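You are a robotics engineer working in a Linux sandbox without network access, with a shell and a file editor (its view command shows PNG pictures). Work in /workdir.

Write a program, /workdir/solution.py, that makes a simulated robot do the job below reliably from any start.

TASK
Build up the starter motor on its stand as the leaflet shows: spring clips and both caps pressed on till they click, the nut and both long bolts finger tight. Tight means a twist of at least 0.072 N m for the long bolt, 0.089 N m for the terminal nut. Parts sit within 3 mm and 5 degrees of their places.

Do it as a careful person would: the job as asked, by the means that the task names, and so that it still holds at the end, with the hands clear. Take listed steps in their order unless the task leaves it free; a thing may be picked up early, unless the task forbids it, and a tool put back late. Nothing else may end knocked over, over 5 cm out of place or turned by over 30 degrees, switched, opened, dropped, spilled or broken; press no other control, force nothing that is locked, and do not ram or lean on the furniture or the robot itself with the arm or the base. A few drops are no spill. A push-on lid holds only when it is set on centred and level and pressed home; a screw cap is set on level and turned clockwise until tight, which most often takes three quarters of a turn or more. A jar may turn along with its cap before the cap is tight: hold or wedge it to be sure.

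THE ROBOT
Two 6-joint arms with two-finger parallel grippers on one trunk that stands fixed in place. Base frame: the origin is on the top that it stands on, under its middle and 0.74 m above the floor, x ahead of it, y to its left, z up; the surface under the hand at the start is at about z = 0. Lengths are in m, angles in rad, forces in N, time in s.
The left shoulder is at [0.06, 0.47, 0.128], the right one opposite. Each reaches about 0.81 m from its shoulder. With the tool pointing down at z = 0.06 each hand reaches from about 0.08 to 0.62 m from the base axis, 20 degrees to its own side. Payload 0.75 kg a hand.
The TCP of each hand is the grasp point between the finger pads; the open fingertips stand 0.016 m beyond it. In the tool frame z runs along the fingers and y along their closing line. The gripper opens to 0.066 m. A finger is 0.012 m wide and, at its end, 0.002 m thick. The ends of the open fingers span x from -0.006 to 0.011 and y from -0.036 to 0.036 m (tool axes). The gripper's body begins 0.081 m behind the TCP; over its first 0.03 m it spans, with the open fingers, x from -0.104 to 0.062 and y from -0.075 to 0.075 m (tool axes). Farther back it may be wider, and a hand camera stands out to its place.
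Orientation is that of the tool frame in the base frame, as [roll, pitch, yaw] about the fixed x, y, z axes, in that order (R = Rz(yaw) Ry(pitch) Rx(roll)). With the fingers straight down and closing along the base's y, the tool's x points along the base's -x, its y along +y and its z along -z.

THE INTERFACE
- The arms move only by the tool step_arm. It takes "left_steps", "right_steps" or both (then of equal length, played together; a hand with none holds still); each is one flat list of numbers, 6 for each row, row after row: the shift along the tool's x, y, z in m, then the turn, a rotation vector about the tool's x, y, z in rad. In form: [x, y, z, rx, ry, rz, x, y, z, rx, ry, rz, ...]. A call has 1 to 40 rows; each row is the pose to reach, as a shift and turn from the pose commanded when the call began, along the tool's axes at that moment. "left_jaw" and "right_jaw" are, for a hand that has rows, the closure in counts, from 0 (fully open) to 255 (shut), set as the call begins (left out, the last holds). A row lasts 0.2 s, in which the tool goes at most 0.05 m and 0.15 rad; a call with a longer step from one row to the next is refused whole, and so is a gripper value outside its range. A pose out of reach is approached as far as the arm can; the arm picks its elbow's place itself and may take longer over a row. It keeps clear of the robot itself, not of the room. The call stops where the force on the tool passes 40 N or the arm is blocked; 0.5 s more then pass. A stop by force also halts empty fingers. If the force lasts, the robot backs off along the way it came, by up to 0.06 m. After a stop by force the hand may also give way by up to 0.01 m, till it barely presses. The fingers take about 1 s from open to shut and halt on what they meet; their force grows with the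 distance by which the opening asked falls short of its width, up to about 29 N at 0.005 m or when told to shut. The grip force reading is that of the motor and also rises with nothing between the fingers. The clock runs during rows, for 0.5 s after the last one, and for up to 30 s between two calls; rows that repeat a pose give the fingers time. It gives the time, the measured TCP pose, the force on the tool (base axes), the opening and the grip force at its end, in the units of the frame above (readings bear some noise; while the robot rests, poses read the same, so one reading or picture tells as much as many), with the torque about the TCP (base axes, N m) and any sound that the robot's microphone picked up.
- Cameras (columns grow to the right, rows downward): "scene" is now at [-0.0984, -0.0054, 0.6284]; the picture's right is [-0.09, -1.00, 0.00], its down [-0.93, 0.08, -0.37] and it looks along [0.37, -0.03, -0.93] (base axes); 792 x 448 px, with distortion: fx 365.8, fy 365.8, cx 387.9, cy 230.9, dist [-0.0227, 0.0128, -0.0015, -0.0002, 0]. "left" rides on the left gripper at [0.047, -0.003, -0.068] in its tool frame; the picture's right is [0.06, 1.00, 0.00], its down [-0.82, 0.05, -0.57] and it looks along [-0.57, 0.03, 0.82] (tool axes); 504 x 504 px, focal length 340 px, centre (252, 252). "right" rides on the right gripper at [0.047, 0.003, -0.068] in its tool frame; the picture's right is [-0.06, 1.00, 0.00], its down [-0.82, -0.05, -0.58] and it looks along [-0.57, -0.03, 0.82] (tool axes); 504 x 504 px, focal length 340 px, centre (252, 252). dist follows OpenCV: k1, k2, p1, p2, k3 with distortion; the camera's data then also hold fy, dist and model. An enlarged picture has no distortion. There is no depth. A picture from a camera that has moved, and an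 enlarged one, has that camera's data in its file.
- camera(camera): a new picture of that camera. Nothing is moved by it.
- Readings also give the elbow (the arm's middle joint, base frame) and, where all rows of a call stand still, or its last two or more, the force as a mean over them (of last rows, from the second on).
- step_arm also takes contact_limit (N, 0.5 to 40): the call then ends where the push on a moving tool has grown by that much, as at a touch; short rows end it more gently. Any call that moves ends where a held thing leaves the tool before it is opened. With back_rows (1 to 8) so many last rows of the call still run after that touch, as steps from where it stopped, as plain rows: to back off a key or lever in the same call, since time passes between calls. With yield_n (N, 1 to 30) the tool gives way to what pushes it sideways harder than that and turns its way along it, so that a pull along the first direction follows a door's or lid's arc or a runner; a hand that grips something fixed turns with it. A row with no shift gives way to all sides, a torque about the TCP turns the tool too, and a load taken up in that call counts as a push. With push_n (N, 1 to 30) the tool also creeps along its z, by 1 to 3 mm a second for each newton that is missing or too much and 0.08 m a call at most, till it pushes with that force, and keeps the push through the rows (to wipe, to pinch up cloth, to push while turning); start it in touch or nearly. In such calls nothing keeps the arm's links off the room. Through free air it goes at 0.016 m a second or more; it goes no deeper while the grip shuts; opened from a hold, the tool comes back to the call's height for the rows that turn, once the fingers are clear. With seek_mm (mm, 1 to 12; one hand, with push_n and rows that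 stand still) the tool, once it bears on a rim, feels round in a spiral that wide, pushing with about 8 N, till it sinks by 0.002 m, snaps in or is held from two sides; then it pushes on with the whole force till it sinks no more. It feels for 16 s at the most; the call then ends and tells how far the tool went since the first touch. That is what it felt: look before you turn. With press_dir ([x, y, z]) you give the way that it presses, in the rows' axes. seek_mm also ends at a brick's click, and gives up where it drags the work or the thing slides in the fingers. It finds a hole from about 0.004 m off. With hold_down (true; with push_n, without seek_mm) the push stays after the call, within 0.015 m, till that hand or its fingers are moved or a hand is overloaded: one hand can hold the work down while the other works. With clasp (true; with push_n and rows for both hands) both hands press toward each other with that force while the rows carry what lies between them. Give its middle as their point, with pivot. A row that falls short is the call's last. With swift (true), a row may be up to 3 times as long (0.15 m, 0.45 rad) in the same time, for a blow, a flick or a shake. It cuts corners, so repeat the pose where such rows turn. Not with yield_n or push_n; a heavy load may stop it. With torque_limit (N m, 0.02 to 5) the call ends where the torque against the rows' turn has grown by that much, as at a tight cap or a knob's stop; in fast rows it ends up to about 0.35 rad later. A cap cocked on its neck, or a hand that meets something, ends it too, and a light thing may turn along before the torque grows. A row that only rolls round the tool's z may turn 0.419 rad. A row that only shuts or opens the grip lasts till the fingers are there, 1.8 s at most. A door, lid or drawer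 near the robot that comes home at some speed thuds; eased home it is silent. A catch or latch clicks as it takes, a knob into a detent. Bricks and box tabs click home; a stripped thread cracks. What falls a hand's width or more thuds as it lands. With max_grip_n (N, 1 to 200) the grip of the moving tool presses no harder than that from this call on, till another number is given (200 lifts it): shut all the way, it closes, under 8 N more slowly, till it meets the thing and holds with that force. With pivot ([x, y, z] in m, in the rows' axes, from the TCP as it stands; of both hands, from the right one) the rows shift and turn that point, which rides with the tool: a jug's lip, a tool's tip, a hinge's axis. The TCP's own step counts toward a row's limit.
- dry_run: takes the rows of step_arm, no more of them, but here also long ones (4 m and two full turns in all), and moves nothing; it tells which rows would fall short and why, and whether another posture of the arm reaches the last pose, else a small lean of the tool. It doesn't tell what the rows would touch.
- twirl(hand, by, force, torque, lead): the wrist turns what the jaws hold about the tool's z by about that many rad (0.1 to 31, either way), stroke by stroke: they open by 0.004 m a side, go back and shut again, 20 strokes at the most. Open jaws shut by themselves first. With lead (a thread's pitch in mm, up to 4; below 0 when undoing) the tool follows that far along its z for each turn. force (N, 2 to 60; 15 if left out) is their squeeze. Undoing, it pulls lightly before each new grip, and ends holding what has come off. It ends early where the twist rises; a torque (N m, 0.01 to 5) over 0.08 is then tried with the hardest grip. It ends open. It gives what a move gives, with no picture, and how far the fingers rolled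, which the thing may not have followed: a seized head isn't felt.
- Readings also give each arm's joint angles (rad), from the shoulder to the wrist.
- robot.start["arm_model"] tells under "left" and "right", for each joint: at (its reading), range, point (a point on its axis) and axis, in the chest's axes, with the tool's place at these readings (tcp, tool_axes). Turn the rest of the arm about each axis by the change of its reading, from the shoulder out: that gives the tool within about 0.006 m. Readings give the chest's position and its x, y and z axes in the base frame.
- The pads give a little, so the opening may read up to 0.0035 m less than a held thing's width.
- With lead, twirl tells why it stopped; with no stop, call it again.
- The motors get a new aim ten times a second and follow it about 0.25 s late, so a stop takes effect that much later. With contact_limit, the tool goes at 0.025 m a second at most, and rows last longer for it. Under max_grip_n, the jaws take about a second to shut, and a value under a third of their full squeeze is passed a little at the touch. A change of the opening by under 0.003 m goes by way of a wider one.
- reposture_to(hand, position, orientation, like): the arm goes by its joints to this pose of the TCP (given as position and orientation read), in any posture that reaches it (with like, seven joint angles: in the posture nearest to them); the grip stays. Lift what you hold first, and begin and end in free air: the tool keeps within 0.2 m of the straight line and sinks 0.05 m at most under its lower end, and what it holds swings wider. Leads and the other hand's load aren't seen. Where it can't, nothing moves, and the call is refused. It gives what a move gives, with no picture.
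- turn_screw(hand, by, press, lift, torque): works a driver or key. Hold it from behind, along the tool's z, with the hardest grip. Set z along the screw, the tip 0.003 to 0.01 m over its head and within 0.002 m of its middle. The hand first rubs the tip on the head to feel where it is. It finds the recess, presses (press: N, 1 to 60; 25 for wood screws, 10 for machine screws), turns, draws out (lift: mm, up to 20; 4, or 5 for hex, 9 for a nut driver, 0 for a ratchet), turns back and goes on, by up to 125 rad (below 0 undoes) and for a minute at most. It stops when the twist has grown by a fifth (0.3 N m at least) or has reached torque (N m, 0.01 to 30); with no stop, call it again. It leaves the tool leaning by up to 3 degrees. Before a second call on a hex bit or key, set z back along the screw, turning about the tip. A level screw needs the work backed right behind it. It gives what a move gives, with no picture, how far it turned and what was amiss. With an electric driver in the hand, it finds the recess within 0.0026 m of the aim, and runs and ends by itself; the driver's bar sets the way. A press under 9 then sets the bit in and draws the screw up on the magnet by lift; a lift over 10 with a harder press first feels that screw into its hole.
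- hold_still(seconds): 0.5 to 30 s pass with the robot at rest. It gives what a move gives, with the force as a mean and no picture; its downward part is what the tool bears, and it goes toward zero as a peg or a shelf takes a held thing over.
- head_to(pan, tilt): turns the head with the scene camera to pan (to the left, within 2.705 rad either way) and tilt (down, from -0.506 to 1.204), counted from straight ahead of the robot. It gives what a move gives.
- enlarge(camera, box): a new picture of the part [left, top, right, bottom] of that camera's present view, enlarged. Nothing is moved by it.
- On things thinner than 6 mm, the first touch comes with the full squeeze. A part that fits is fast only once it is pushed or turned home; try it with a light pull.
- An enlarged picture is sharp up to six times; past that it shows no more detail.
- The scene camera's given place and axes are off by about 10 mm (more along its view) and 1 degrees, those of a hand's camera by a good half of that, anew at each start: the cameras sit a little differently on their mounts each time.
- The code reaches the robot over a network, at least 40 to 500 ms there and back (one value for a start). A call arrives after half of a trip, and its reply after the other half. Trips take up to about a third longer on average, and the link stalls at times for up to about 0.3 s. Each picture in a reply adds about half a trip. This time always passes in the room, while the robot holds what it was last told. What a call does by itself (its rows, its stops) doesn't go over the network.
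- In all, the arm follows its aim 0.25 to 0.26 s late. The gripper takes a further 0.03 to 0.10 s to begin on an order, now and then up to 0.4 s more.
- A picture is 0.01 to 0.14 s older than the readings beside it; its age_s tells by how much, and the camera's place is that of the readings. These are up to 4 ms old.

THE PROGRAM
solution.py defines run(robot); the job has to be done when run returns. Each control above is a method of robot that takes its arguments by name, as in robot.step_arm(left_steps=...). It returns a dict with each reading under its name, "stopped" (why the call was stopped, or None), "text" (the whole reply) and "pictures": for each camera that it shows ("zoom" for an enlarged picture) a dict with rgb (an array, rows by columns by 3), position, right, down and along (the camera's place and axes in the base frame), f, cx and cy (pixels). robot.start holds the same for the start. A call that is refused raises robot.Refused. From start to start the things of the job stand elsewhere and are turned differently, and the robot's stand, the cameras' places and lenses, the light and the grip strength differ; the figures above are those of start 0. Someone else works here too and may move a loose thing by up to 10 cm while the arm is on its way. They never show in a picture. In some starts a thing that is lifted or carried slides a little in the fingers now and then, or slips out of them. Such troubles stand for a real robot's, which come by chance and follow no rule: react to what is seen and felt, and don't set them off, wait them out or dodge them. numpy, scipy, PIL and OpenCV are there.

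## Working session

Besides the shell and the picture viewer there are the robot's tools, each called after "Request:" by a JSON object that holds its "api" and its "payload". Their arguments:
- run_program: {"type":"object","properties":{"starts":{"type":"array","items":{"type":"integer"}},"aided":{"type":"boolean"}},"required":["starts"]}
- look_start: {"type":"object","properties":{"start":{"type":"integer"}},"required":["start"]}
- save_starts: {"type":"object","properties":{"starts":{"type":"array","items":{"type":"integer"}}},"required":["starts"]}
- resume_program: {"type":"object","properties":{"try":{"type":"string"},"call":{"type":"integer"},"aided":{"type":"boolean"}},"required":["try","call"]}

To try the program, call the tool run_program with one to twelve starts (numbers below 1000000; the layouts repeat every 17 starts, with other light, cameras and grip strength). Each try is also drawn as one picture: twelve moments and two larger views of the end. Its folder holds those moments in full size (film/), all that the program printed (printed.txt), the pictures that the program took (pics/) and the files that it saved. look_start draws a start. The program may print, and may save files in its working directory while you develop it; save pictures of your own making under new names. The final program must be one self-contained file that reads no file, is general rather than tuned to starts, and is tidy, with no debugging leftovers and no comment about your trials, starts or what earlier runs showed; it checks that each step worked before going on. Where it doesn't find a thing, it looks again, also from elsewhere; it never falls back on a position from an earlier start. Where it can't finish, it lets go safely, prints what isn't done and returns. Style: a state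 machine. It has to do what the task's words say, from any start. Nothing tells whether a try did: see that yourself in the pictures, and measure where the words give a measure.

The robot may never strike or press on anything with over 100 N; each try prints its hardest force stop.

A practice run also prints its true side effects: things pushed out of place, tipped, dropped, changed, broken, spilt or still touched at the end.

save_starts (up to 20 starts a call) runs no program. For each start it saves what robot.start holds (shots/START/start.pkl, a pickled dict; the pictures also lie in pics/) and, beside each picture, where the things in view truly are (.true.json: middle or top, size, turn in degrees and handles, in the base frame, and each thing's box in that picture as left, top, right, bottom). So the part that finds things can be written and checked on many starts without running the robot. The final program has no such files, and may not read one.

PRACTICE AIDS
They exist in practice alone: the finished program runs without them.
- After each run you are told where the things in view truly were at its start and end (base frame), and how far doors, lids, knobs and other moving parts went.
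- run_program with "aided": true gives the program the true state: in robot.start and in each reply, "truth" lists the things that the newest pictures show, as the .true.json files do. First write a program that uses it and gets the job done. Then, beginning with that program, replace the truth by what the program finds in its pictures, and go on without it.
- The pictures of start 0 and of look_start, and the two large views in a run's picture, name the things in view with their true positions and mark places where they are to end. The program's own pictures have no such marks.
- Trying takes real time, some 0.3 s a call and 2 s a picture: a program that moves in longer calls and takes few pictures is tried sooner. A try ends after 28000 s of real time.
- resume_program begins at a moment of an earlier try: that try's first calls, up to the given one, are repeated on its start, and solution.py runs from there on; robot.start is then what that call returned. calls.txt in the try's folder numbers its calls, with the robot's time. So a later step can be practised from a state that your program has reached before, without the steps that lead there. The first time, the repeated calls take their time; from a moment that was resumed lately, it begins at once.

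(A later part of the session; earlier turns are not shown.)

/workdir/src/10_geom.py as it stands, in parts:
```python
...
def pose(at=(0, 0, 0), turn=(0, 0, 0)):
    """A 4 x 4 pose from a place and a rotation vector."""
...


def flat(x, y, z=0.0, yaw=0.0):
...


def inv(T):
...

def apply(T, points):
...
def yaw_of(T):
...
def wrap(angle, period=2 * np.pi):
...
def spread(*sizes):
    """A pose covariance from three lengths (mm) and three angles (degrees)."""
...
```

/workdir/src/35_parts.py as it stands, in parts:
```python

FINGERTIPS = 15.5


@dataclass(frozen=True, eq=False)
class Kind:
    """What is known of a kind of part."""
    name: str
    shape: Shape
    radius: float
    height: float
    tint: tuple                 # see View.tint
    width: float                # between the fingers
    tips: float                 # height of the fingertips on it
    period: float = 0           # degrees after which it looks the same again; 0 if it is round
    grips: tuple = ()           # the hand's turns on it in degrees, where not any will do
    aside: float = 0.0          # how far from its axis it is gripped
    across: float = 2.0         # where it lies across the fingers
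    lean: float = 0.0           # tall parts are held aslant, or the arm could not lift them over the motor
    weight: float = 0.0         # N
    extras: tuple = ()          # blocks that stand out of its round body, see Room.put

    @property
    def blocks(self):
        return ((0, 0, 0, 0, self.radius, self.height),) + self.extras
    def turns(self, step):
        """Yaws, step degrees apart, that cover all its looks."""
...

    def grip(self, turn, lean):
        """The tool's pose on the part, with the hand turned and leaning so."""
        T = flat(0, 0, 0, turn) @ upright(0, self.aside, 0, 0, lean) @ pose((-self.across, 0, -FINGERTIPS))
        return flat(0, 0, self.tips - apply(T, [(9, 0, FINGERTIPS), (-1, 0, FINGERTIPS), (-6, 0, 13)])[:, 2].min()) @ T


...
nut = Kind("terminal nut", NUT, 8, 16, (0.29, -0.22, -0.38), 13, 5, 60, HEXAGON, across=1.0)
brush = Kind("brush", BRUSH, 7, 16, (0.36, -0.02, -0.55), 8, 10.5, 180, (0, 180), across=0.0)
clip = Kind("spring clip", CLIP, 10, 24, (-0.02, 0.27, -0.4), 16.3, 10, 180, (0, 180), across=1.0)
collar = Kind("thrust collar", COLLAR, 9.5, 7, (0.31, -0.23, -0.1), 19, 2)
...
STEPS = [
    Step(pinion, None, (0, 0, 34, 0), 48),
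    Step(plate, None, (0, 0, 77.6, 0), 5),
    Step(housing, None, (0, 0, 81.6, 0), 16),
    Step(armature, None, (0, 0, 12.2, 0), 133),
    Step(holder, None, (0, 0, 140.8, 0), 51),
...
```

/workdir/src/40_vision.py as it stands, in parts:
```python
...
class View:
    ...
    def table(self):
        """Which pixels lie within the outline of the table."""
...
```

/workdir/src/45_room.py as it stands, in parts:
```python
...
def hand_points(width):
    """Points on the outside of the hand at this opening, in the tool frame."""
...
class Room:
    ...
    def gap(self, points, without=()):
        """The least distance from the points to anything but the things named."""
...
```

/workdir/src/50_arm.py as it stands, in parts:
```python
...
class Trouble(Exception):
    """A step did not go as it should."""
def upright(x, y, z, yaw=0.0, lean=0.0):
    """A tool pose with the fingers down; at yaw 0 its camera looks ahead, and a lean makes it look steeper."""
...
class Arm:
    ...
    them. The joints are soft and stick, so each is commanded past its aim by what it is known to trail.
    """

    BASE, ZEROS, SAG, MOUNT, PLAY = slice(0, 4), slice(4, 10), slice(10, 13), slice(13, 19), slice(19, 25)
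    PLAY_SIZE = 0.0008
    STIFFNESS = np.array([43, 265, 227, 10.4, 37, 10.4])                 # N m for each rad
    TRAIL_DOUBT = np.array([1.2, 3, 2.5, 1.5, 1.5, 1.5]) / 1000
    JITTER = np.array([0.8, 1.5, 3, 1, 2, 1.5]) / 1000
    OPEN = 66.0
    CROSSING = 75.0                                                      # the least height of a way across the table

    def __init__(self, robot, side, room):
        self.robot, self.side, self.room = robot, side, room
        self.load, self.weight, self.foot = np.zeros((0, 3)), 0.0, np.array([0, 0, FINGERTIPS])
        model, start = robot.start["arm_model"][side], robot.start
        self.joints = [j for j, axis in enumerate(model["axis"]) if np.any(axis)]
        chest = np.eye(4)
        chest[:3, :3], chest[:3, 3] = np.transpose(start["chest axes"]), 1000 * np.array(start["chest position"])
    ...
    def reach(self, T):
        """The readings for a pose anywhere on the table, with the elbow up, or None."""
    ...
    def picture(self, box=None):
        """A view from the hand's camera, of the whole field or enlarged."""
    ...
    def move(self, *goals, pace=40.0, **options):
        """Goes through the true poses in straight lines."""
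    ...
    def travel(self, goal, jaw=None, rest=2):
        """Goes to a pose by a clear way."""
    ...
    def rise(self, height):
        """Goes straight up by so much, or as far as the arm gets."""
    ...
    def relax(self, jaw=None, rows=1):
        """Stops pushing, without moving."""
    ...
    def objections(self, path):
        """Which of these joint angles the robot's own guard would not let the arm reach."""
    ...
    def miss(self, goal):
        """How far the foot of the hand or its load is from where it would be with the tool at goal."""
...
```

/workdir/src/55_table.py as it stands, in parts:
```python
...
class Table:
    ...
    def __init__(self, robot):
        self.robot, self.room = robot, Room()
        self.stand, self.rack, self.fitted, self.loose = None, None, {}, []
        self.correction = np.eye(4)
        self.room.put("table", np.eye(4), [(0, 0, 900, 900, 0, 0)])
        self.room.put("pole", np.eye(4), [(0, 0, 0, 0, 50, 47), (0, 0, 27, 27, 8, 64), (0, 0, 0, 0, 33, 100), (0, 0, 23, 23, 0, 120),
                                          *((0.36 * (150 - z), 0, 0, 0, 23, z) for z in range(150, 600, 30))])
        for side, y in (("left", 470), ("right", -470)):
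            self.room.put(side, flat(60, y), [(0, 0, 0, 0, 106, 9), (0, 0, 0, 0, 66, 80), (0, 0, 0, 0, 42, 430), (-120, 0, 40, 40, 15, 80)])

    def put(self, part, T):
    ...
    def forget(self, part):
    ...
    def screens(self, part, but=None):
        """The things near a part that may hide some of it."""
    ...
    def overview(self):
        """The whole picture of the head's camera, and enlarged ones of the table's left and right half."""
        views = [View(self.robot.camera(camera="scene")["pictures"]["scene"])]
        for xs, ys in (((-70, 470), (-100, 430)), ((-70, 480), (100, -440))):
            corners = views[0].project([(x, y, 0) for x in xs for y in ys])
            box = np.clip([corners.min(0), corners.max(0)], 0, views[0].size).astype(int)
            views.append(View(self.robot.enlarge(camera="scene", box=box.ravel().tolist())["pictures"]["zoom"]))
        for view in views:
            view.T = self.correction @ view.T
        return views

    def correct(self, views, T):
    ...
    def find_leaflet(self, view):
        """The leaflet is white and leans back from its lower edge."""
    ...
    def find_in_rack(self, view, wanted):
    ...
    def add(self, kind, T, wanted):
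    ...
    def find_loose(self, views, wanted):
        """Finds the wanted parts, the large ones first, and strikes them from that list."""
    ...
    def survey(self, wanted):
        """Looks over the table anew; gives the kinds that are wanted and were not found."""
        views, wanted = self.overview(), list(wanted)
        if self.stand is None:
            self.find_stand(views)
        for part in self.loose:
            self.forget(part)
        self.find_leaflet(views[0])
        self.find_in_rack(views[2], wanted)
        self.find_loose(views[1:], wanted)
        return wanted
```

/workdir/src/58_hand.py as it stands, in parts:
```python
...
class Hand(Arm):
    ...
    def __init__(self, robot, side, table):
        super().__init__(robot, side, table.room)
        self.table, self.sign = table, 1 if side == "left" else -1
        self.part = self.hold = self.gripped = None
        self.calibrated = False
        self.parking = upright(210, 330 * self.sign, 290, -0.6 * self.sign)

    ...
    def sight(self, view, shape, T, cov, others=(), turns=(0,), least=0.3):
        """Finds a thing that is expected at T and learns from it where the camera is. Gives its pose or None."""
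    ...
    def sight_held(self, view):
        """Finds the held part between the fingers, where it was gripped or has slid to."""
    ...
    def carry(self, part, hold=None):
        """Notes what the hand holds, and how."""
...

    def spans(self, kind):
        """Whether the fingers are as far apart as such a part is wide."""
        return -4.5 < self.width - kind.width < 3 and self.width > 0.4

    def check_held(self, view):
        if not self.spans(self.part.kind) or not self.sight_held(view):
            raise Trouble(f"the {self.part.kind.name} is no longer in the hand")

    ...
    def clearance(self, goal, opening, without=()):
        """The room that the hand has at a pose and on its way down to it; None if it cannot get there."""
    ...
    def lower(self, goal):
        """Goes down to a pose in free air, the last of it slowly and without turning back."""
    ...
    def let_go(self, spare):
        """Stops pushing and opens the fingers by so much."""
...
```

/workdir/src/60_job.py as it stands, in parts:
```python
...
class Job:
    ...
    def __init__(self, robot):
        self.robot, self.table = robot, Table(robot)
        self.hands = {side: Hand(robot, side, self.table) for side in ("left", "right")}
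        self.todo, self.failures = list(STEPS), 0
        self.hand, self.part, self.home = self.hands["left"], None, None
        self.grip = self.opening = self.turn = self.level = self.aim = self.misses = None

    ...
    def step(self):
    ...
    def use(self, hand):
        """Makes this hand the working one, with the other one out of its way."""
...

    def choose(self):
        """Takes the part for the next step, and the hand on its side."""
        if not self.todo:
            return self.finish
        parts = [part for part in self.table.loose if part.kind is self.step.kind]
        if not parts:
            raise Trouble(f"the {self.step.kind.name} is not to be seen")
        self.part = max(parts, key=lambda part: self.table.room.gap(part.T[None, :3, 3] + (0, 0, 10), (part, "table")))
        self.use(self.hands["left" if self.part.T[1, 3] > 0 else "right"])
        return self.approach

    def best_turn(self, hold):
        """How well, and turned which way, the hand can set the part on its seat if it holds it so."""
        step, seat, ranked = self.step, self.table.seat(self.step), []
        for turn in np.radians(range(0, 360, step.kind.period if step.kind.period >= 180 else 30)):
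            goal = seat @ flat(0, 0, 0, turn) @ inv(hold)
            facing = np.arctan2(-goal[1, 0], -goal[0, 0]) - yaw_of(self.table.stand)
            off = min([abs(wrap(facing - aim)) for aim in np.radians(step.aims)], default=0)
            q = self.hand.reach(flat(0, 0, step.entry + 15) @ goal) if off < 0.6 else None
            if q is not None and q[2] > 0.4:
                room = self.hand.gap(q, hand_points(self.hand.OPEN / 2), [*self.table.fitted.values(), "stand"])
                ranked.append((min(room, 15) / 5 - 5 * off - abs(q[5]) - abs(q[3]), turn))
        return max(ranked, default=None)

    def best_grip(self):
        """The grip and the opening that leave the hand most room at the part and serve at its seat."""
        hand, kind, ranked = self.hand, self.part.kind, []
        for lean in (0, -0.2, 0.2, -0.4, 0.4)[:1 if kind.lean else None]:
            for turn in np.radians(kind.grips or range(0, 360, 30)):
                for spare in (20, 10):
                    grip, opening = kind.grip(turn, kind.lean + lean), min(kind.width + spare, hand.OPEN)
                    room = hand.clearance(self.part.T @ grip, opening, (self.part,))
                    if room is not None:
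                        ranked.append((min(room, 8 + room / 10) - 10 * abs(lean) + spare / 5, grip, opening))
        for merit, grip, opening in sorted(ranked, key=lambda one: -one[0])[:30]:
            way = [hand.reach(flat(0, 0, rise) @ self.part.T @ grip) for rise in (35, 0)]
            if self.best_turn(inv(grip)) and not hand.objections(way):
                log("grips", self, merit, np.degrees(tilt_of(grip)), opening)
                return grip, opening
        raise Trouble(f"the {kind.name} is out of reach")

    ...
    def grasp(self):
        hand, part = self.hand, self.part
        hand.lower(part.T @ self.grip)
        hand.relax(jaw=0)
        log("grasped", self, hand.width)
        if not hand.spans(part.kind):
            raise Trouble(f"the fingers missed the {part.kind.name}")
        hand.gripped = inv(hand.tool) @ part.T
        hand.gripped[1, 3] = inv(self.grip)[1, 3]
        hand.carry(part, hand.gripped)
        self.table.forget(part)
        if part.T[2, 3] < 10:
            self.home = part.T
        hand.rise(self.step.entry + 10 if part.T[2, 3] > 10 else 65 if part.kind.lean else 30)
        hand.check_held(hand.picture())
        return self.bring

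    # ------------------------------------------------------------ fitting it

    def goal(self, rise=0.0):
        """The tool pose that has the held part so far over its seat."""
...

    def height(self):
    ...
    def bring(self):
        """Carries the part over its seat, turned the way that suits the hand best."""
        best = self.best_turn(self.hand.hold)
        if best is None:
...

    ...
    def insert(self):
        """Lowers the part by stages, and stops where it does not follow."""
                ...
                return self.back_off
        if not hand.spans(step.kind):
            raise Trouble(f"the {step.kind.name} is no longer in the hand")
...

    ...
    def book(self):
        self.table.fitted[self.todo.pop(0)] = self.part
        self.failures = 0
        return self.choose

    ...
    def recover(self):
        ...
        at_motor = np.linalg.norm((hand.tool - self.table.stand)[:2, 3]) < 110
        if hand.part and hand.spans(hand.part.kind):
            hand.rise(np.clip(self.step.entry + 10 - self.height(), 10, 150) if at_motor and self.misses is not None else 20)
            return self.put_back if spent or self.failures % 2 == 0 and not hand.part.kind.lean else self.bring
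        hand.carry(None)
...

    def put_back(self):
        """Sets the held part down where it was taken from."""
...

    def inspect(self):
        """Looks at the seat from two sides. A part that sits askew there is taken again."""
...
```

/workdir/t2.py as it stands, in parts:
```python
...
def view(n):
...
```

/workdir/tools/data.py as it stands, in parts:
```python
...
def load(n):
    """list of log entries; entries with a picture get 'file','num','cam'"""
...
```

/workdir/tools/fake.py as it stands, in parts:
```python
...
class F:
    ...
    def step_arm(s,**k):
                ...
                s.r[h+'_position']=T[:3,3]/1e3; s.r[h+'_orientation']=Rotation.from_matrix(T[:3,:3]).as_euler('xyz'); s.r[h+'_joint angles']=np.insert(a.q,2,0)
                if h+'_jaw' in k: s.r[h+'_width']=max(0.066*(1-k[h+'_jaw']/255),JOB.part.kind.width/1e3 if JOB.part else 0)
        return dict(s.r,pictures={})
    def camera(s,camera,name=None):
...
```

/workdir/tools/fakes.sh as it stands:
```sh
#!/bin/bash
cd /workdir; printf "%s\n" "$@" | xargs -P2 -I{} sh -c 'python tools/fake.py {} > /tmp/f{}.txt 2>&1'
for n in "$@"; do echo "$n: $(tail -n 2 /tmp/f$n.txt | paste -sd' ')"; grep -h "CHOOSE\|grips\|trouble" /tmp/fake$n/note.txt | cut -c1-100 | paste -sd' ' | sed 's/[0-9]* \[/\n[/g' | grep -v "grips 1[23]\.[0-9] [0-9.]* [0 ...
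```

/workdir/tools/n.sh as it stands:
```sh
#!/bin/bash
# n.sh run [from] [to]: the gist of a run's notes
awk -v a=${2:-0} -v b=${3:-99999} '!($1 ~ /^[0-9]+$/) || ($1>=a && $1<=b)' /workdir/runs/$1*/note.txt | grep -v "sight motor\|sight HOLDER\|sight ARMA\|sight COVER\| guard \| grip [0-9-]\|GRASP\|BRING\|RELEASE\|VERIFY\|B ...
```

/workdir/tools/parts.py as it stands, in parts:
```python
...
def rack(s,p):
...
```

```bash
cd /workdir && python - <<'E'
p='src/60_job.py'; s=open(p).read()
s=s.replace('''        self.failures = 0
        return self.choose''','''        self.part, self.failures = None, 0
        return self.choose''')
open(p,'w').write(s)
E
cat > /tmp/g.py <<'E'
import sys; sys.path.insert(0,'/workdir/tools')
from lib import *
import io,zlib
log=lambda *a:None
def job_from(d,n):
    st,k,b=pickle.load(open(d+'/ck.pkl','rb'))[n]
    class Un(pickle.Unpickler):
        def persistent_load(s,p): return None if p[0]=='robot' else STEPS[p[1]] if p[0]=='step' else globals()[p[1]]
    return Un(io.BytesIO(zlib.decompress(b))).load()
np.set_printoptions(precision=1,suppress=True,linewidth=200)
for N,n in ((11,203),(7,185),(3,276)):
    job=job_from(f'/tmp/fake{N}',n); hand=job.hand; kind=job.part.kind; print(N,kind.name,job.part.T[:2,3],round(np.degrees(yaw_of(job.part.T))),job.step.aims,[(p.kind.name,p.T[:2,3]) for p in job.table.loose if p.kind is kind])
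    for lean in (0,-.2,.2,-.4,.4):
        for turn in (0,np.pi):
            grip=kind.grip(turn,lean); T=job.part.T@grip; q=hand.reach(T)
            if q is None: print('  ',lean,turn,'no reach'); continue
            pts=apply(T,hand_points(kind.width+10)); gaps={}
            for name in job.table.room.things:
                if name in('table',job.part): continue
                nm=getattr(getattr(name,'kind',None),'name',name); gaps[nm]=min(gaps.get(nm,99),round(job.table.room.gap(pts,[o for o in job.table.room.things if o is not name]),1))
            print('  ',lean,round(turn),'q6',round(q[5],1),sorted(gaps.items(),key=lambda a:a[1])[:2],bool(job.best_turn(inv(grip))))
E
python /tmp/g.py
```

```text
11 brush [ 171.8 -141.5] 70 (np.float64(315.0),) [('brush', array([ 171.8, -141.5])), ('brush', array([ 174.7, -263.5])), ('brush', array([ 159.4, -196.6]))]
   0 0 q6 0.0 [('stand', -16.9), ('brush holder', -7.9)] True
   0 3.141592653589793 no reach
   -0.2 0 q6 0.0 [('brush holder', -3.8), ('terminal nut', -3.8)] True
   -0.2 3.141592653589793 no reach
   0.2 0 q6 0.0 [('field housing', -21.9), ('brush holder', -21.9)] True
   0.2 3.141592653589793 no reach
   -0.4 0 q6 0.0 [('spring clip', 4.2), ('stand', 10.7)] False
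   -0.4 3.141592653589793 no reach
   0.4 0 q6 0.0 [('field housing', -23.0), ('brush holder', -23.0)] True
   0.4 3.141592653589793 no reach
7 brush [ 194.  -271.7] 64 (np.float64(225.0),) [('brush', array([  57.7, -182.4])), ('brush', array([  54. , -148.8])), ('brush', array([ 194. , -271.7])), ('brush', array([ 255.7, -188.9]))]
   0 0 q6 -0.1 [('long bolt', -1.7), ('rack', 0.9)] True
   0 3 q6 3.0 [('long bolt', -1.7), ('rack', -0.7)] True
   -0.2 0 q6 -0.2 [('long bolt', -5.0), ('rack', 5.0)] False
   -0.2 3.141592653589793 no reach
   0.2 0 q6 -0.1 [('long bolt', -3.4), ('rack', -2.5)] True
   0.2 3 q6 2.9 [('long bolt', -5.0), ('rack', 3.2)] True
   -0.4 0 q6 -0.4 [('long bolt', 2.6), ('rack', 9.4)] False
   -0.4 3.141592653589793 no reach
   0.4 0 q6 -0.1 [('rack', -5.5), ('long bolt', 15.2)] True
   0.4 3 q6 2.7 [('long bolt', 2.6), ('rack', 7.3)] True
3 spring clip [ 186.2 -363.4] 103 (np.float64(315.0),) [('spring clip', array([ 106.7, -178.4])), ('spring clip', array([ 130.2, -219.8])), ('spring clip', array([ 186.2, -363.4]))]
   0 0 q6 -1.1 [('long bolt', -1.6), ('rack', 6.4)] True
   0 3 q6 2.0 [('long bolt', -2.4), ('rack', 5.7)] True
   -0.2 0 q6 -1.5 [('long bolt', -5.1), ('rack', 6.1)] True
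   -0.2 3 q6 2.4 [('long bolt', -5.6), ('rack', 7.2)] True
   0.2 0 q6 -0.8 [('long bolt', -3.8), ('rack', 6.6)] True
   0.2 3 q6 1.6 [('long bolt', -3.2), ('rack', 5.6)] True
   -0.4 0 q6 -2.0 [('long bolt', 2.9), ('rack', 5.8)] False
   -0.4 3 q6 2.6 [('long bolt', 2.9), ('rack', 9.9)] False
   0.4 0 q6 -0.5 [('long bolt', 3.3), ('rack', 9.0)] True
   0.4 3 q6 1.1 [('long bolt', 4.7), ('rack', 5.5)] True
```

```bash
cd /workdir && python - <<'E'
p='src/35_parts.py'; s=open(p).read()
s=s.replace('''@dataclass(frozen=True, eq=False)
class Kind:''','''@dataclass
class Grip:
    """A way to take a part."""
    T: np.ndarray               # the tool's pose on the part
    width: float
    opening: float
    lean: float
    final: bool                 # whether the part can be fitted in this grip, or has to be set down and taken anew


@dataclass(frozen=True, eq=False)
class Kind:''')
s=s.replace('''    grips: tuple = ()           # the hand's turns on it in degrees, where not any will do
''','''    ways: tuple = ()            # the hand's turns on it in degrees, where not any will do
    length: float = 0.0         # of a square part, which can be gripped across as well
''')
s=s.replace('''    def grip(self, turn, lean):
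        """The tool's pose on the part, with the hand turned and leaning so."""
        T = flat(0, 0, 0, turn) @ upright(0, self.aside, 0, 0, lean) @ pose((-self.across, 0, -FINGERTIPS))
        return flat(0, 0, self.tips - apply(T, [(9, 0, FINGERTIPS), (-1, 0, FINGERTIPS), (-6, 0, 13)])[:, 2].min()) @ T
''','''    def grips(self):
        """All ways to take it."""
        ways = [(turn, self.width) for turn in self.ways or range(0, 360, 30)] + [(turn, self.length) for turn in (90, 270) if self.length]
        for lean in (0, -0.2, 0.2, -0.4, 0.4)[:1 if self.lean else None]:
            for turn, width in ways:
                T = upright(0, self.aside, 0, 0, self.lean + lean) @ pose((-self.across, 0, -FINGERTIPS))
                lowest = apply(T, [(9, 0, FINGERTIPS), (-1, 0, FINGERTIPS), (-6, 0, 13)])[:, 2].min()
                for spare in (20, 10):
                    yield Grip(flat(0, 0, self.tips - lowest, np.radians(turn)) @ T, width, min(width + spare, OPEN), lean,
                               width == self.width and not (self.length and lean))
''')
s=s.replace("FINGERTIPS = 15.5\n","FINGERTIPS, OPEN = 15.5, 66.0\n")
s=s.replace("8, 10.5, 180, (0, 180), across=0.0)","8, 10.5, 180, (0, 180), 11.7, across=0.0)").replace("16.3, 10, 180, (0, 180), across=1.0)","16.3, 10, 180, (0, 180), 11.9, across=1.0)")
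open(p,'w').write(s)
import re
for p in ('src/50_arm.py','src/58_hand.py','src/60_job.py'):
    s=open(p).read(); s=s.replace("    OPEN = 66.0\n",""); s=re.sub(r'(self\.hand|self|hand)\.OPEN','OPEN',s); open(p,'w').write(s)
p='src/58_hand.py'; s=open(p).read()
s=s.replace('''    def spans(self, kind):
        """Whether the fingers are as far apart as such a part is wide."""
        return -4.5 < self.width - kind.width < 3 and self.width > 0.4

    def check_held(self, view):
        if not self.spans(self.part.kind) or not self.sight_held(view):
''','''    def shut_on(self, kind, width):
        self.span = width
        self.relax(jaw=0)
        log("grasped", self, self.width)
        if not self.holds:
            raise Trouble(f"the fingers missed the {kind.name}")

    @property
    def holds(self):
        """Whether the fingers are as far apart as what they were shut on is wide."""
        return -4.5 < self.width - self.span < 3 and self.width > 0.4

    def check_held(self, view):
        if not self.holds or not self.sight_held(view):
''')
s=s.replace("self.part = self.hold = self.gripped = None","self.part = self.hold = self.gripped = self.span = None")
open(p,'w').write(s)
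p='src/55_table.py'; s=open(p).read()
s=s.replace('''        for part in self.loose:
            self.forget(part)
        self.find_leaflet(views[0])
        self.find_in_rack(views[2], wanted)
        self.find_loose(views[1:], wanted)
        return wanted
''','''        known = self.loose
        for part in known:
            self.forget(part)
        self.find_leaflet(views[0])
        self.find_in_rack(views[2], wanted)
        self.find_loose(views[1:], wanted)
        for part in known:
            if part.kind in wanted and all(np.linalg.norm((part.T - other.T)[:3, 3]) > 10 for other in self.loose):
                self.add(part.kind, part.T, wanted)
        return wanted

    def free_places(self, side):
        """Places on one side of the table in plain view of the head, the roomiest first."""
        places = [np.array([x, side * y, 3.0]) for x in range(20, 340, 20) for y in range(140, 340, 20)]
        shown = [at for at in places if not self.room.screens(at + (0, 0, 3), self.eye)]
        return sorted(shown, key=lambda at: 0.03 * np.hypot(at[0] - 150, at[1] - side * 230) - self.room.gap(at[None], ("table",)))
''')
s=s.replace('''        """Looks over the table anew; gives the kinds that are wanted and were not found."""''','''        """Looks over the table anew; parts that are hidden now are kept. Gives the wanted kinds that are missing."""''')
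s=s.replace('''            view.T = self.correction @ view.T
        return views''','''            view.T = self.correction @ view.T
        self.eye = views[0].T[:3, 3]
        return views''')
s=s.replace("        self.correction = np.eye(4)\n","        self.correction, self.eye = np.eye(4), None\n")
open(p,'w').write(s)

p='src/60_job.py'; s=open(p).read()
a=s.index("    def choose(self):"); b=s.index("    # ------------------------------------------------------------ fitting it")
s=s[:a]+'''    def choose(self):
        """Takes the part for the next step, and the hand on its side unless the other one gets at it far better."""
        if not self.todo:
            return self.finish
        parts = [part for part in self.table.loose if part.kind is self.step.kind]
        if not parts:
            raise Trouble(f"the {self.step.kind.name} is not to be seen")
        self.part = max(parts, key=lambda part: self.table.room.gap(part.T[None, :3, 3] + (0, 0, 10), (part, "table")))
        near, far = sorted(self.hands.values(), key=lambda hand: -hand.sign * self.part.T[1, 3])
        merit = self.best_grip(near)[0] if abs(self.part.T[1, 3]) < 120 else np.inf
        self.use(far if merit < 8 and self.best_grip(far)[0] > merit + 4 else near)
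        return self.approach

    def best_turn(self, hand, hold):
        """How well, and turned which way, the hand can set the part on its seat if it holds it so."""
        step, seat, ranked = self.step, self.table.seat(self.step), []
        for turn in np.radians(range(0, 360, step.kind.period if step.kind.period >= 180 else 30)):
            goal = seat @ flat(0, 0, 0, turn) @ inv(hold)
            facing = np.arctan2(-goal[1, 0], -goal[0, 0]) - yaw_of(self.table.stand)
            off = min([abs(wrap(facing - aim)) for aim in np.radians(step.aims)], default=0)
            q = hand.reach(flat(0, 0, step.entry + 15) @ goal) if off < 0.6 else None
            if q is not None and q[2] > 0.4:
                room = hand.gap(q, hand_points(OPEN / 2), [*self.table.fitted.values(), "stand"])
                ranked.append((min(room, 15) / 5 - 5 * off - abs(q[5]) - abs(q[3]), turn))
        return max(ranked, default=None)

    def best_grip(self, hand):
        """The grip that leaves the hand most room at the part and, if it can be had, serves at the seat; with its merit."""
        ranked, best = [], (-np.inf, None)
        for grip in self.part.kind.grips():
            room = hand.clearance(self.part.T @ grip.T, grip.opening, (self.part,))
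            if room is not None:
                ranked.append((min(room, 8 + room / 10) - 10 * abs(grip.lean) + (grip.opening - grip.width) / 5, grip))
        for merit, grip in sorted(ranked, key=lambda one: -one[0])[:30]:
            if merit > best[0]:
                grip.final = grip.final and self.best_turn(hand, inv(grip.T)) is not None
                merit -= 0 if grip.final else np.inf if self.part.kind.lean else 6
            if merit > best[0] and not hand.objections([hand.reach(flat(0, 0, rise) @ self.part.T @ grip.T) for rise in (35, 0)]):
                best = merit, grip
        return best

    def approach(self):
        """Goes over the part and finds it with the hand's camera."""
        hand, part, kind = self.hand, self.part, self.part.kind
        doubt = spread(3, 3, 0.7, 1.5, 1.5, 8) if part.T[2, 3] > 2 else spread(3, 3, 0.25, 0.1, 0.1, 8)
        for _ in range(3):
            merit, self.grip = self.best_grip(hand)
            if self.grip is None:
                raise Trouble(f"the {kind.name} is out of reach")
            log("grips", self, merit, np.degrees(self.grip.lean), self.grip.opening, self.grip.final)
            hand.travel(flat(0, 0, max(40, kind.height - kind.tips + 10)) @ part.T @ self.grip.T, self.grip.opening)
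            before = part.T
            seen = hand.sight(hand.picture(), kind.shape, part.T, doubt, self.table.screens(part), kind.turns(10), least=0.42)
            if seen is None:
                self.table.forget(part)
                raise Trouble(f"the {kind.name} is not where it was")
            turn = wrap(yaw_of(seen) - yaw_of(before), np.radians(kind.period)) if kind.period else 0
            self.table.put(part, seen @ flat(0, 0, 0, wrap(yaw_of(before) + turn - yaw_of(seen))))
            log("part", self, before, part.T)
            if abs(turn) < 0.25 and np.linalg.norm((part.T - before)[:2, 3]) < 6:
                return self.grasp
        raise Trouble(f"the {kind.name} is not clearly seen")

    def grasp(self):
        hand, part, grip = self.hand, self.part, self.grip
        hand.lower(part.T @ grip.T)
        hand.shut_on(part.kind, grip.width)
        hand.gripped = inv(hand.tool) @ part.T
        hand.gripped[1, 3] = inv(grip.T)[1, 3]
        hand.carry(part, hand.gripped)
        self.table.forget(part)
        hand.rise(self.step.entry + 10 if part.T[2, 3] > 10 else 65 if part.kind.lean else 30)
        hand.check_held(hand.picture())
        if grip.final:
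            return self.bring
        self.failures += 1
        return self.set_down

    def set_down(self):
        """Sets the held part down at a free place, where it can be taken anew."""
        hand, part, kind = self.hand, self.part, self.part.kind
        goals = [flat(*at[:2], 0, turn) @ inv(hand.hold) for at in self.table.free_places(hand.sign)[:6] for turn in np.radians(range(0, 360, 30))]
        goal = max(goals, key=lambda goal: hand.clearance(goal, hand.span + 10) or -99)
        hand.travel(flat(0, 0, 20) @ goal)
        hand.check_held(hand.picture())
        goal = flat(*(goal @ hand.hold)[:2, 3], 0, yaw_of(goal @ hand.hold)) @ inv(hand.hold)
        hand.lower(flat(0, 0, 2) @ goal)
        hand.move(flat(0, 0, -1) @ goal, pace=3, push=2)
        hand.let_go(10)
        self.table.put(part, flat(*part.T[:2, 3], 0, yaw_of(part.T)))
        self.table.loose.append(part)
        hand.rise(max(35, kind.height - kind.tips + 10))
        return self.finish if self.failures > self.ATTEMPTS else self.approach

'''+s[b:]
s=s.replace("best = self.best_turn(self.hand.hold)","best = self.best_turn(self.hand, self.hand.hold)")
s=s.replace("if not hand.spans(step.kind):","if not hand.holds:")
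s=s.replace('''            hand.relax(jaw=0)
            log("gripped", self, hand.width, hand.miss(aim))
            if not hand.spans(kind):
                raise Trouble(f"the fingers missed the {kind.name}")
''','''            hand.shut_on(kind, kind.width)
''')
s=s.replace('''        self.hand, self.part, self.home = self.hands["left"], None, None
        self.grip = self.opening = self.turn''','''        self.hand = self.hands["left"]
        self.part = self.grip = self.turn''')
s=s.replace('''        if hand.part and hand.spans(hand.part.kind):''','''        if hand.part and hand.holds:''')
s=s.replace('''            return self.put_back if spent or self.failures % 2 == 0 and not hand.part.kind.lean else self.bring''',
'''            anew = not self.grip.final or self.failures % 2 == 0 and not hand.part.kind.lean
            return self.set_down if spent or anew else self.bring''')
a=s.index("    def put_back(self):"); b=s.index("    def inspect(self):")
s=s[:a]+s[b:]
open(p,'w').write(s)
E
sed -i "s/JOB.part.kind.width\/1e3 if JOB.part else 0/(JOB.grip.width if JOB.grip and JOB.part and not JOB.step.torque else JOB.part.kind.width if JOB.part else 0)\/1e3/" tools/fake.py
python tools/mk.py; sed -i 's/\[0-9.\]\* \[0-9.\]\* \$"/[0-9.]* [0-9.]* True $"/' tools/fakes.sh; tools/fakes.sh 1 3 7 11
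```

```text
1: The motor is built up. 567 calls 73 s
[183s] CHOOSE brush holder 129   grips 11.3 0.0 66.0 True 
[399s] CHOOSE brush 270   grips 4.9 0.0 28 True 
[515s] CHOOSE spring clip 349   grips 7.1 0.0 36.3 True 
[542s] CHOOSE thrust collar 370   grips 9.4 22.9 39 True 
3: The motor is built up. 545 calls 69 s
[182s] CHOOSE brush holder 129   grips 11.3 0.0 66.0 True 
7: The motor is built up. 552 calls 75 s
[183s] CHOOSE brush holder 129   grips 11.3 0.0 66.0 True 
[320s] CHOOSE brush 224   grips 6.6 0.0 28 True 
[471s] CHOOSE spring clip 323   grips 11.4 0.0 36.3 True 
11: The motor is built up. 581 calls 74 s
[182s] CHOOSE brush holder 129   grips 11.3 0.0 66.0 True 
[527s] CHOOSE spring clip 349   grips 8.2 0.0 36.3 True 
```

```bash
cd /workdir && grep -h "grips.*False" /tmp/fake{1,3,7,11}/note.txt; python - <<'E'
p='src/60_job.py'; s=open(p).read()
s=s.replace('''        self.part = self.grip = self.turn''','''        self.part = self.grip = self.hole = self.turn''')
s=s.replace('''        self.table.forget(part)
        hand.rise(self.step.entry + 10 if''','''        self.table.forget(part)
        if part.kind.lean and part.T[2, 3] < 10:
            self.hole = part.T[:3, 3]
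        hand.rise(self.step.entry + 10 if''')
a=s.index("    def set_down(self):"); b=s.index("        hand.lower(flat(0, 0, 2) @ goal)")
s=s[:a]+'''    def set_down(self):
        """Sets the held part down where it can be taken anew: at a free place or, if it cannot stand, in its hole of the rack."""
        hand, part, kind = self.hand, self.part, self.part.kind
        places = [self.hole] if kind.lean else self.table.free_places(hand.sign)[:6]
        stands = [flat(*at, turn) for at in places for turn in np.radians(range(0, 360, 30))]
        stand = max(stands, key=lambda T: hand.clearance(T @ inv(hand.hold), hand.span + 10) or -99)
        hand.travel(flat(0, 0, 65 if kind.lean else 20) @ stand @ inv(hand.hold))
        hand.check_held(hand.picture())
        goal = stand @ inv(hand.hold)
'''+s[b:]
s=s.replace("self.table.put(part, flat(*part.T[:2, 3], 0, yaw_of(part.T)))","self.table.put(part, flat(*part.T[:2, 3], stand[2, 3], yaw_of(part.T)))")
open(p,'w').write(s)
p='src/55_table.py'; s=open(p).read()
s=s.replace("side * y, 3.0])","side * y, 0.0])").replace("self.room.screens(at + (0, 0, 3), self.eye)","self.room.screens(at + (0, 0, 5), self.eye)")
open(p,'w').write(s)
E
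python tools/mk.py; tools/fakes.sh 1 5
```

```text
232   grips 5.2 -11.5 31.7 False
293   grips 6.1 0.0 31.9 False
186   grips 5.2 -11.5 31.7 False
343   grips 5.4 -11.5 31.9 False
216   grips -1.0 22.9 31.7 False
255   grips 7.5 0.0 31.7 False
368   grips 7.4 0.0 31.9 False
1: The motor is built up. 542 calls 77 s
[183s] CHOOSE brush holder 129   grips 11.3 0.0 66.0 True 
[399s] CHOOSE brush 270   grips 4.9 0.0 28 True 
[515s] CHOOSE spring clip 349   grips 7.1 0.0 36.3 True 
[542s] CHOOSE thrust collar 370   grips 9.4 22.9 39 True 
5: The motor is built up. 538 calls 76 s
[182s] CHOOSE brush holder 129   grips 11.3 0.0 66.0 True 
[217s] CHOOSE terminal nut 155   grips 9.0 22.9 33 True 
[363s] CHOOSE brush 237   grips 11.3 0.0 28 True 
[390s] CHOOSE brush 256   grips 1.4 0.0 28 True 
```

Request:
{"api": "run_program", "payload": {"starts": [17,21,23,25], "aided": true}}

```text
start 17: the program ran to its end; ended at 832 s after 833 calls; force stops 0; side effects: none; picture: runs/020_start17/film.png
truly, at the start (base frame, m): drive pinion middle [0.243, 0.191, 0.022], turned -69.0 degrees; round centre plate middle [0.335, 0.28, 0.01], turned -79.0 degrees; field housing middle [0.116, 0.132, 0.032], turned -91.0 degrees; small armature middle [0.26, -0.253, 0.093], turned -90.0 degrees; strapped brush holder middle [0.167, 0.291, 0.008], turned -85.0 degrees; thrust collar middle [0.022, 0.072, 0.004], turned -88.0 degrees; eared end cover middle [0.035, 0.256, 0.023], turned -110.0 degrees; copper brush middle [0.143, -0.151, 0.008], turned -113.0 degrees; copper brush middle [0.138, -0.26, 0.008], turned -110.0 degrees; copper brush middle [0.075, -0.157, 0.008], turned -90.0 degrees; copper brush middle [0.133, -0.201, 0.008], turned -96.0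 degrees; spring clip middle [0.076, -0.092, 0.012], turned -66.0 degrees; spring clip middle [0.182, -0.267, 0.012], turned -106.0 degrees; spring clip middle [0.058, -0.285, 0.012], turned -76.0 degrees; spring clip middle [0.174, -0.393, 0.012], turned -103.0 degrees; long bolt middle [0.26, -0.31, 0.063], turned -90.0 degrees
truly, at the end (base frame, m): field housing middle [0.184, 0.004, 0.114], turned -69.0 degrees; small armature middle [0.185, 0.004, 0.101], turned -77.0 degrees; strapped brush holder middle [0.185, -0.013, 0.149], turned -90.0 degrees; thrust collar middle [0.022, 0.072, 0.004], turned -88.0 degrees; eared end cover middle [0.035, 0.256, 0.023], turned -110.0 degrees; copper brush middle [0.199, 0.019, 0.157], turned -135.0 degrees; copper brush middle [0.199, -0.009, 0.157], turned -45.0 degrees; copper brush middle [0.172, 0.019, 0.157], turned 135.0 degrees; copper brush middle [0.171, -0.01, 0.157], turned 44.0 degrees; spring clip middle [0.17, 0.02, 0.161], turned -46.0 degrees; spring clip middle [0.201, 0.02, 0.163], turned 44.0 degrees; spring clip middle [0.058, -0.285, 0.012], turned -76.0 degrees; spring clip middle [0.174, -0.393, 0.012], turned -103.0 degrees; long bolt middle [0.26, -0.31, 0.063], turned -90.0 degrees; long bolt middle [0.26, -0.35, 0.063], turned -90.0 degrees; terminal nut middle [0.185, -0.057, 0.155], turned -168.0 degrees
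Trouble: the field housing is no longer in the hand.
Trouble: the left arm stopped short: stopped in row 3 (left hand): the held thing left the tool; the commanded pose is now the measured one.
Trouble: the spring clip is out of reach.
Trouble: the spring clip is out of reach.
Trouble: the spring clip is out of reach.
Trouble: the spring clip is out of reach.
Trouble: the spring clip is out of reach.
Trouble: the spring clip is out of reach.
Trouble: the spring clip is out of reach.
Trouble: the spring clip is out of reach.
Trouble: the spring clip is out of reach.
Not done: spring clip, spring clip, thrust collar, end cover, long bolt, long bolt, red cap, grey cap

start 21: the program ran to its end; ended at 1172 s after 806 calls; force stops 0; side effects: none; picture: runs/020_start21/film.png
truly, at the start (base frame, m): drive pinion middle [0.348, 0.055, 0.022], turned -119.0 degrees; round centre plate middle [0.279, 0.264, 0.01], turned -67.0 degrees; field housing middle [0.186, 0.17, 0.032], turned -91.0 degrees; small armature middle [0.26, -0.253, 0.093], turned -90.0 degrees; strapped brush holder middle [0.167, 0.335, 0.008], turned -94.0 degrees; thrust collar middle [0.042, 0.084, 0.004], turned -90.0 degrees; eared end cover middle [0.032, 0.309, 0.023], turned -85.0 degrees; copper brush middle [0.285, -0.184, 0.008], turned -127.0 degrees; copper brush middle [0.209, -0.143, 0.008], turned -82.0 degrees; copper brush middle [0.162, -0.178, 0.008], turned -97.0 degrees; copper brush middle [0.055, -0.314, 0.008], turned -90.0 degrees; spring clip middle [0.049, -0.055, 0.012], turned -96.0 degrees; spring clip middle [0.033, -0.209, 0.012], turned -93.0 degrees; spring clip middle [-0.014, -0.221, 0.012], turned -109.0 degrees; spring clip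 middle [0.145, -0.279, 0.012], turned -104.0 degrees; long bolt middle [0.26, -0.31, 0.063], turned -90.0 degrees
truly, at the end (base frame, m): field housing middle [0.185, 0.005, 0.114], turned -92.0 degrees; small armature middle [0.185, 0.005, 0.101], turned -61.0 degrees; strapped brush holder middle [0.185, -0.013, 0.149], turned -90.0 degrees; thrust collar middle [0.186, 0.004, 0.173], turned 158.0 degrees; eared end cover middle [0.185, 0.005, 0.172], turned -90.0 degrees; copper brush middle [0.171, -0.009, 0.157], turned -135.0 degrees; copper brush middle [0.199, -0.009, 0.157], turned 135.0 degrees; copper brush middle [0.17, 0.02, 0.157], turned -45.0 degrees; copper brush middle [0.198, 0.02, 0.157], turned 45.0 degrees; spring clip middle [0.2, -0.01, 0.161], turned -45.0 degrees; spring clip middle [0.169, 0.021, 0.163], turned 136.0 degrees; spring clip middle [0.2, 0.02, 0.161], turned 45.0 degrees; spring clip middle [0.169, -0.01, 0.161], turned -136.0 degrees; long bolt middle [0.142, 0.005, 0.132], turned -100.0 degrees; long bolt middle [0.228, 0.005, 0.132], turned -179.0 degrees; terminal nut middle [0.185, -0.057, 0.155], turned -173.0 degrees
Trouble: the end cover is no longer in the hand.
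The motor is built up.

start 23: the program ran to its end; ended at 229 s after 121 calls; force stops 0; side effects: none; picture: runs/020_start23/film.png
truly, at the start (base frame, m): drive pinion middle [0.298, 0.153, 0.022], turned -77.0 degrees; round centre plate middle [0.28, 0.286, 0.01], turned -101.0 degrees; field housing middle [0.193, 0.15, 0.032], turned -93.0 degrees; small armature middle [0.26, -0.253, 0.093], turned -90.0 degrees; strapped brush holder middle [0.16, 0.312, 0.008], turned -95.0 degrees; thrust collar middle [0.037, 0.103, 0.004], turned -66.0 degrees; eared end cover middle [0.028, 0.272, 0.023], turned -90.0 degrees; copper brush middle [0.119, -0.218, 0.008], turned -101.0 degrees; copper brush middle [0.049, -0.252, 0.008], turned -65.0 degrees; copper brush middle [0.188, -0.209, 0.008], turned -58.0 degrees; copper brush middle [0.164, -0.244, 0.008], turned -53.0 degrees; spring clip middle [0.192, -0.146, 0.012], turned -52.0 degrees; spring clip middle [0.181, -0.292, 0.012], turned -52.0 degrees; spring clip middle [0.017, -0.261, 0.012], turned -97.0 degrees; spring clip middle [0.086, -0.223, 0.012], turned -133.0 degrees; long bolt middle [0.26, -0.31, 0.063], turned -90.0 degrees
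truly, at the end (base frame, m): drive pinion middle [0.307, 0.201, 0.02], turned 53.0 degrees; round centre plate middle [0.28, 0.286, 0.01], turned -101.0 degrees; field housing middle [0.193, 0.15, 0.032], turned -93.0 degrees; small armature middle [0.26, -0.253, 0.093], turned -90.0 degrees; strapped brush holder middle [0.16, 0.312, 0.008], turned -95.0 degrees; thrust collar middle [0.037, 0.103, 0.004], turned -66.0 degrees; eared end cover middle [0.028, 0.272, 0.023], turned -90.0 degrees; copper brush middle [0.119, -0.218, 0.008], turned -101.0 degrees; copper brush middle [0.049, -0.252, 0.008], turned -65.0 degrees; copper brush middle [0.188, -0.209, 0.008], turned -58.0 degrees; copper brush middle [0.164, -0.244, 0.008], turned -53.0 degrees; spring clip middle [0.192, -0.146, 0.012], turned -52.0 degrees; spring clip middle [0.181, -0.292, 0.012], turned -52.0 degrees; spring clip middle [0.017, -0.261, 0.012], turned -97.0 degrees; spring clip middle [0.086, -0.223, 0.012], turned -133.0 degrees; long bolt middle [0.26, -0.31, 0.063], turned -90.0 degrees
Trouble: the drive pinion is no longer in the hand.
Trouble: the drive pinion is not where it was.
Trouble: the drive pinion is not where it was.
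Trouble: the drive pinion is not where it was.
Trouble: the drive pinion is not where it was.
Trouble: the drive pinion is not where it was.
Trouble: the drive pinion is not where it was.
Trouble: the drive pinion is not where it was.
Trouble: the drive pinion is not where it was.
Not done: drive pinion, centre plate, field housing, armature, brush holder, terminal nut, brush, brush, brush, brush, spring clip, spring clip, spring clip, spring clip, thrust collar, end cover, long bolt, long bolt, red cap, grey cap

start 25: the program ran to its end; ended at 220 s after 105 calls; force stops 0; side effects: none; picture: runs/020_start25/film.png
truly, at the start (base frame, m): drive pinion middle [0.243, 0.161, 0.022], turned -97.0 degrees; round centre plate middle [0.322, 0.256, 0.01], turned -70.0 degrees; field housing middle [0.158, 0.153, 0.032], turned -117.0 degrees; small armature middle [0.26, -0.253, 0.093], turned -90.0 degrees; strapped brush holder middle [0.162, 0.297, 0.008], turned -85.0 degrees; thrust collar middle [0.084, 0.053, 0.004], turned -90.0 degrees; eared end cover middle [0.036, 0.241, 0.023], turned -102.0 degrees; copper brush middle [0.184, -0.184, 0.008], turned -95.0 degrees; copper brush middle [0.047, -0.154, 0.008], turned -129.0 degrees; copper brush middle [0.183, -0.256, 0.008], turned -69.0 degrees; copper brush middle [0.175, -0.315, 0.008], turned -73.0 degrees; spring clip middle [0.04, -0.115, 0.012], turned -100.0 degrees; spring clip middle [0.154, -0.212, 0.012], turned -48.0 degrees; spring clip middle [0.159, -0.347, 0.012], turned -118.0 degrees; spring clip middle [0.083, -0.222, 0.012], turned -78.0 degrees; long bolt middle [0.26, -0.31, 0.063], turned -90.0 degrees
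truly, at the end (base frame, m): drive pinion middle [0.25, 0.167, 0.019], turned -82.0 degrees; round centre plate middle [0.322, 0.256, 0.01], turned -70.0 degrees; field housing middle [0.158, 0.153, 0.032], turned -117.0 degrees; small armature middle [0.26, -0.253, 0.093], turned -90.0 degrees; strapped brush holder middle [0.162, 0.297, 0.008], turned -85.0 degrees; thrust collar middle [0.084, 0.053, 0.004], turned -90.0 degrees; eared end cover middle [0.036, 0.241, 0.023], turned -102.0 degrees; copper brush middle [0.184, -0.184, 0.008], turned -95.0 degrees; copper brush middle [0.047, -0.154, 0.008], turned -129.0 degrees; copper brush middle [0.183, -0.256, 0.008], turned -69.0 degrees; copper brush middle [0.175, -0.315, 0.008], turned -73.0 degrees; spring clip middle [0.04, -0.115, 0.012], turned -100.0 degrees; spring clip middle [0.154, -0.212, 0.012], turned -48.0 degrees; spring clip middle [0.159, -0.347, 0.012], turned -118.0 degrees; spring clip middle [0.083, -0.222, 0.012], turned -78.0 degrees; long bolt middle [0.26, -0.31, 0.063], turned -90.0 degrees
Trouble: the fingers missed the drive pinion.
Trouble: the fingers missed the drive pinion.
Trouble: the drive pinion is not where it was.
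Trouble: the drive pinion is not to be seen.
Trouble: the drive pinion is not to be seen.
Trouble: the drive pinion is not to be seen.
Trouble: the drive pinion is not to be seen.
Trouble: the drive pinion is not to be seen.
Trouble: the drive pinion is not to be seen.
Not done: drive pinion, centre plate, field housing, armature, brush holder, terminal nut, brush, brush, brush, brush, spring clip, spring clip, spring clip, spring clip, thrust collar, end cover, long bolt, long bolt, red cap, grey cap
```

```bash
cd /workdir; tools/n.sh 020_start23 0 60 | cut -c1-330; tools/n.sh 020_start25 0 70 | cut -c1-330
```

```text
 | [0s] PREPARE
5 [7s] SURVEY
8 survey [] | [7s] CHOOSE drive pinion
10 fingers fingers 0.83 111 [-1.4 -7. -3. 0.4 0.2 -0.2]
16 fingers fingers 0.92 111 [-0.1 -0. -0. 0. 0. 0. ]
20 grips 13.5 0.0 40 True
22 sight PINION 0.57 322 [-2.3 1.4 -0.2 -0. 0.1 -1.5] | part [-2.2 1.3 -0. -0. 0. -0. ] [110.9 150. -0. ] 0 TRUE e pinion [112.5 148. ] z[0, 43] yaw -77.0 tilt 0
25 lowered [-0.9 0.2 -1.6]
26 grasped 18.2
28 trouble the drive pinion is no longer in the hand | [57s] RECOVER
32 [60s] SURVEY
36 survey [] | [63s] CHOOSE drive pinion
37 grips 13.5 0.0 40 True
39 sight PINION 0.15 321 [-5.5 0.9 -0.1 0.1 0. -3. ] | trouble the drive pinion is not where it was | [80s] RECOVER
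43 [84s] SURVEY
47 survey [] | [86s] CHOOSE drive pinion
48 grips 13.5 0.0 40 True
50 sight PINION 0.15 323 [-3.5 -0. -0.2 0. 0. -1.9] | trouble the drive pinion is not where it was | [102s] RECOVER
54 [106s] SURVEY
58 survey [] | [108s] CHOOSE drive pinion
59 grips 13.5 0.0 40 True
 | [0s] PREPARE
5 [8s] SURVEY
8 survey [] | [8s] CHOOSE drive pinion
10 fingers fingers 0.73 112 [-4.6 0.2 -5.8 1.2 -0.3 2.9]
17 fingers fingers 0.6 112 [0.3 0.2 -0.2 0.1 -0. 0. ]
20 grips 13.5 0.0 40 True
22 sight PINION 0.62 325 [1.8 -0.6 -0. -0. -0.2 0. ] | part [1.8 -0.6 -0. -0. -0. 0. ] [59.4 155.5 -0. ] 0 TRUE e pinion [57.5 156. ] z[0, 43] yaw -97.0 tilt 0
25 lowered [-3.7 2.1 -5.5]
26 grasped 30.6 | trouble the fingers missed the drive pinion | [61s] RECOVER
30 [65s] SURVEY
34 survey [] | [68s] CHOOSE drive pinion
35 grips 13.5 0.0 40 True
37 sight PINION 0.62 325 [5.1 -2.7 0.2 0. -0.1 0. ] | part [4.8 -2.5 0. 0. -0. -0. ] [64.9 152.1 0. ] 0 TRUE e pinion [59.5 154. ] z[0, 43] yaw -99.0 tilt 0
40 lowered [-1.2 -0.1 1.3]
41 grasped 36.4 | trouble the fingers missed the drive pinion | [93s] RECOVER
45 [97s] SURVEY
49 survey [] | [100s] CHOOSE drive pinion
50 grips 13.5 0.0 40 True
52 sight PINION 0.15 322 [0.5 6.9 -0.3 0.1 -0. -6.5] | trouble the drive pinion is not where it was | [119s] RECOVER
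56 [124s] SURVEY
60 survey ['drive pinion'] | [126s] CHOOSE drive pinion | trouble the drive pinion is not to be seen | [126s] RECOVER
64 [140s] SURVEY
68 survey ['drive pinion'] | [142s] CHOOSE drive pinion | trouble the drive pinion is not to be seen | [142s] RECOVER
```

```bash
cd /workdir && grep -h "sight motor\|fingers fingers" runs/020_start25/note.txt | cut -c1-110 | head; python tools/show.py 020_start25 10 17 22 27 020_start23 22 28 --cols 3
```

```text
10     fingers fingers 0.73 112 [-4.6  0.2 -5.8  1.2 -0.3  2.9] ± [0.1 0.1 0.2 0.2 0.2]
10     sight motor 0.7 966 [  5.4  -7.8 -13.    0.   -2.8  -0.3] ± [0.1 0.2 0.4 0.1 0.1]
12     sight motor 0.62 840 [ 4.5 -3.6  1.2  0.5 -0.4  0.9] ± [0.2 0.3 0.3 0.1 0.1]
14     sight motor 0.69 891 [ 5.4 -4.8  0.4 -1.4 -0.1  0.2] ± [0.1 0.1 0.4 0.1 0.1]
17     fingers fingers 0.6 112 [ 0.3  0.2 -0.2  0.1 -0.   0. ] ± [0.1 0.1 0.2 0.2 0.3]
17     sight motor 0.61 894 [-1.5  1.  -0.8 -0.1 -0.2 -0.3] ± [0.2 0.2 0.3 0.1 0.1]
19     sight motor 0.61 778 [ 4.1 -1.6  0.4 -0.3 -0.1  0.2] ± [0.2 0.2 0.2 0.1 0.1]
```

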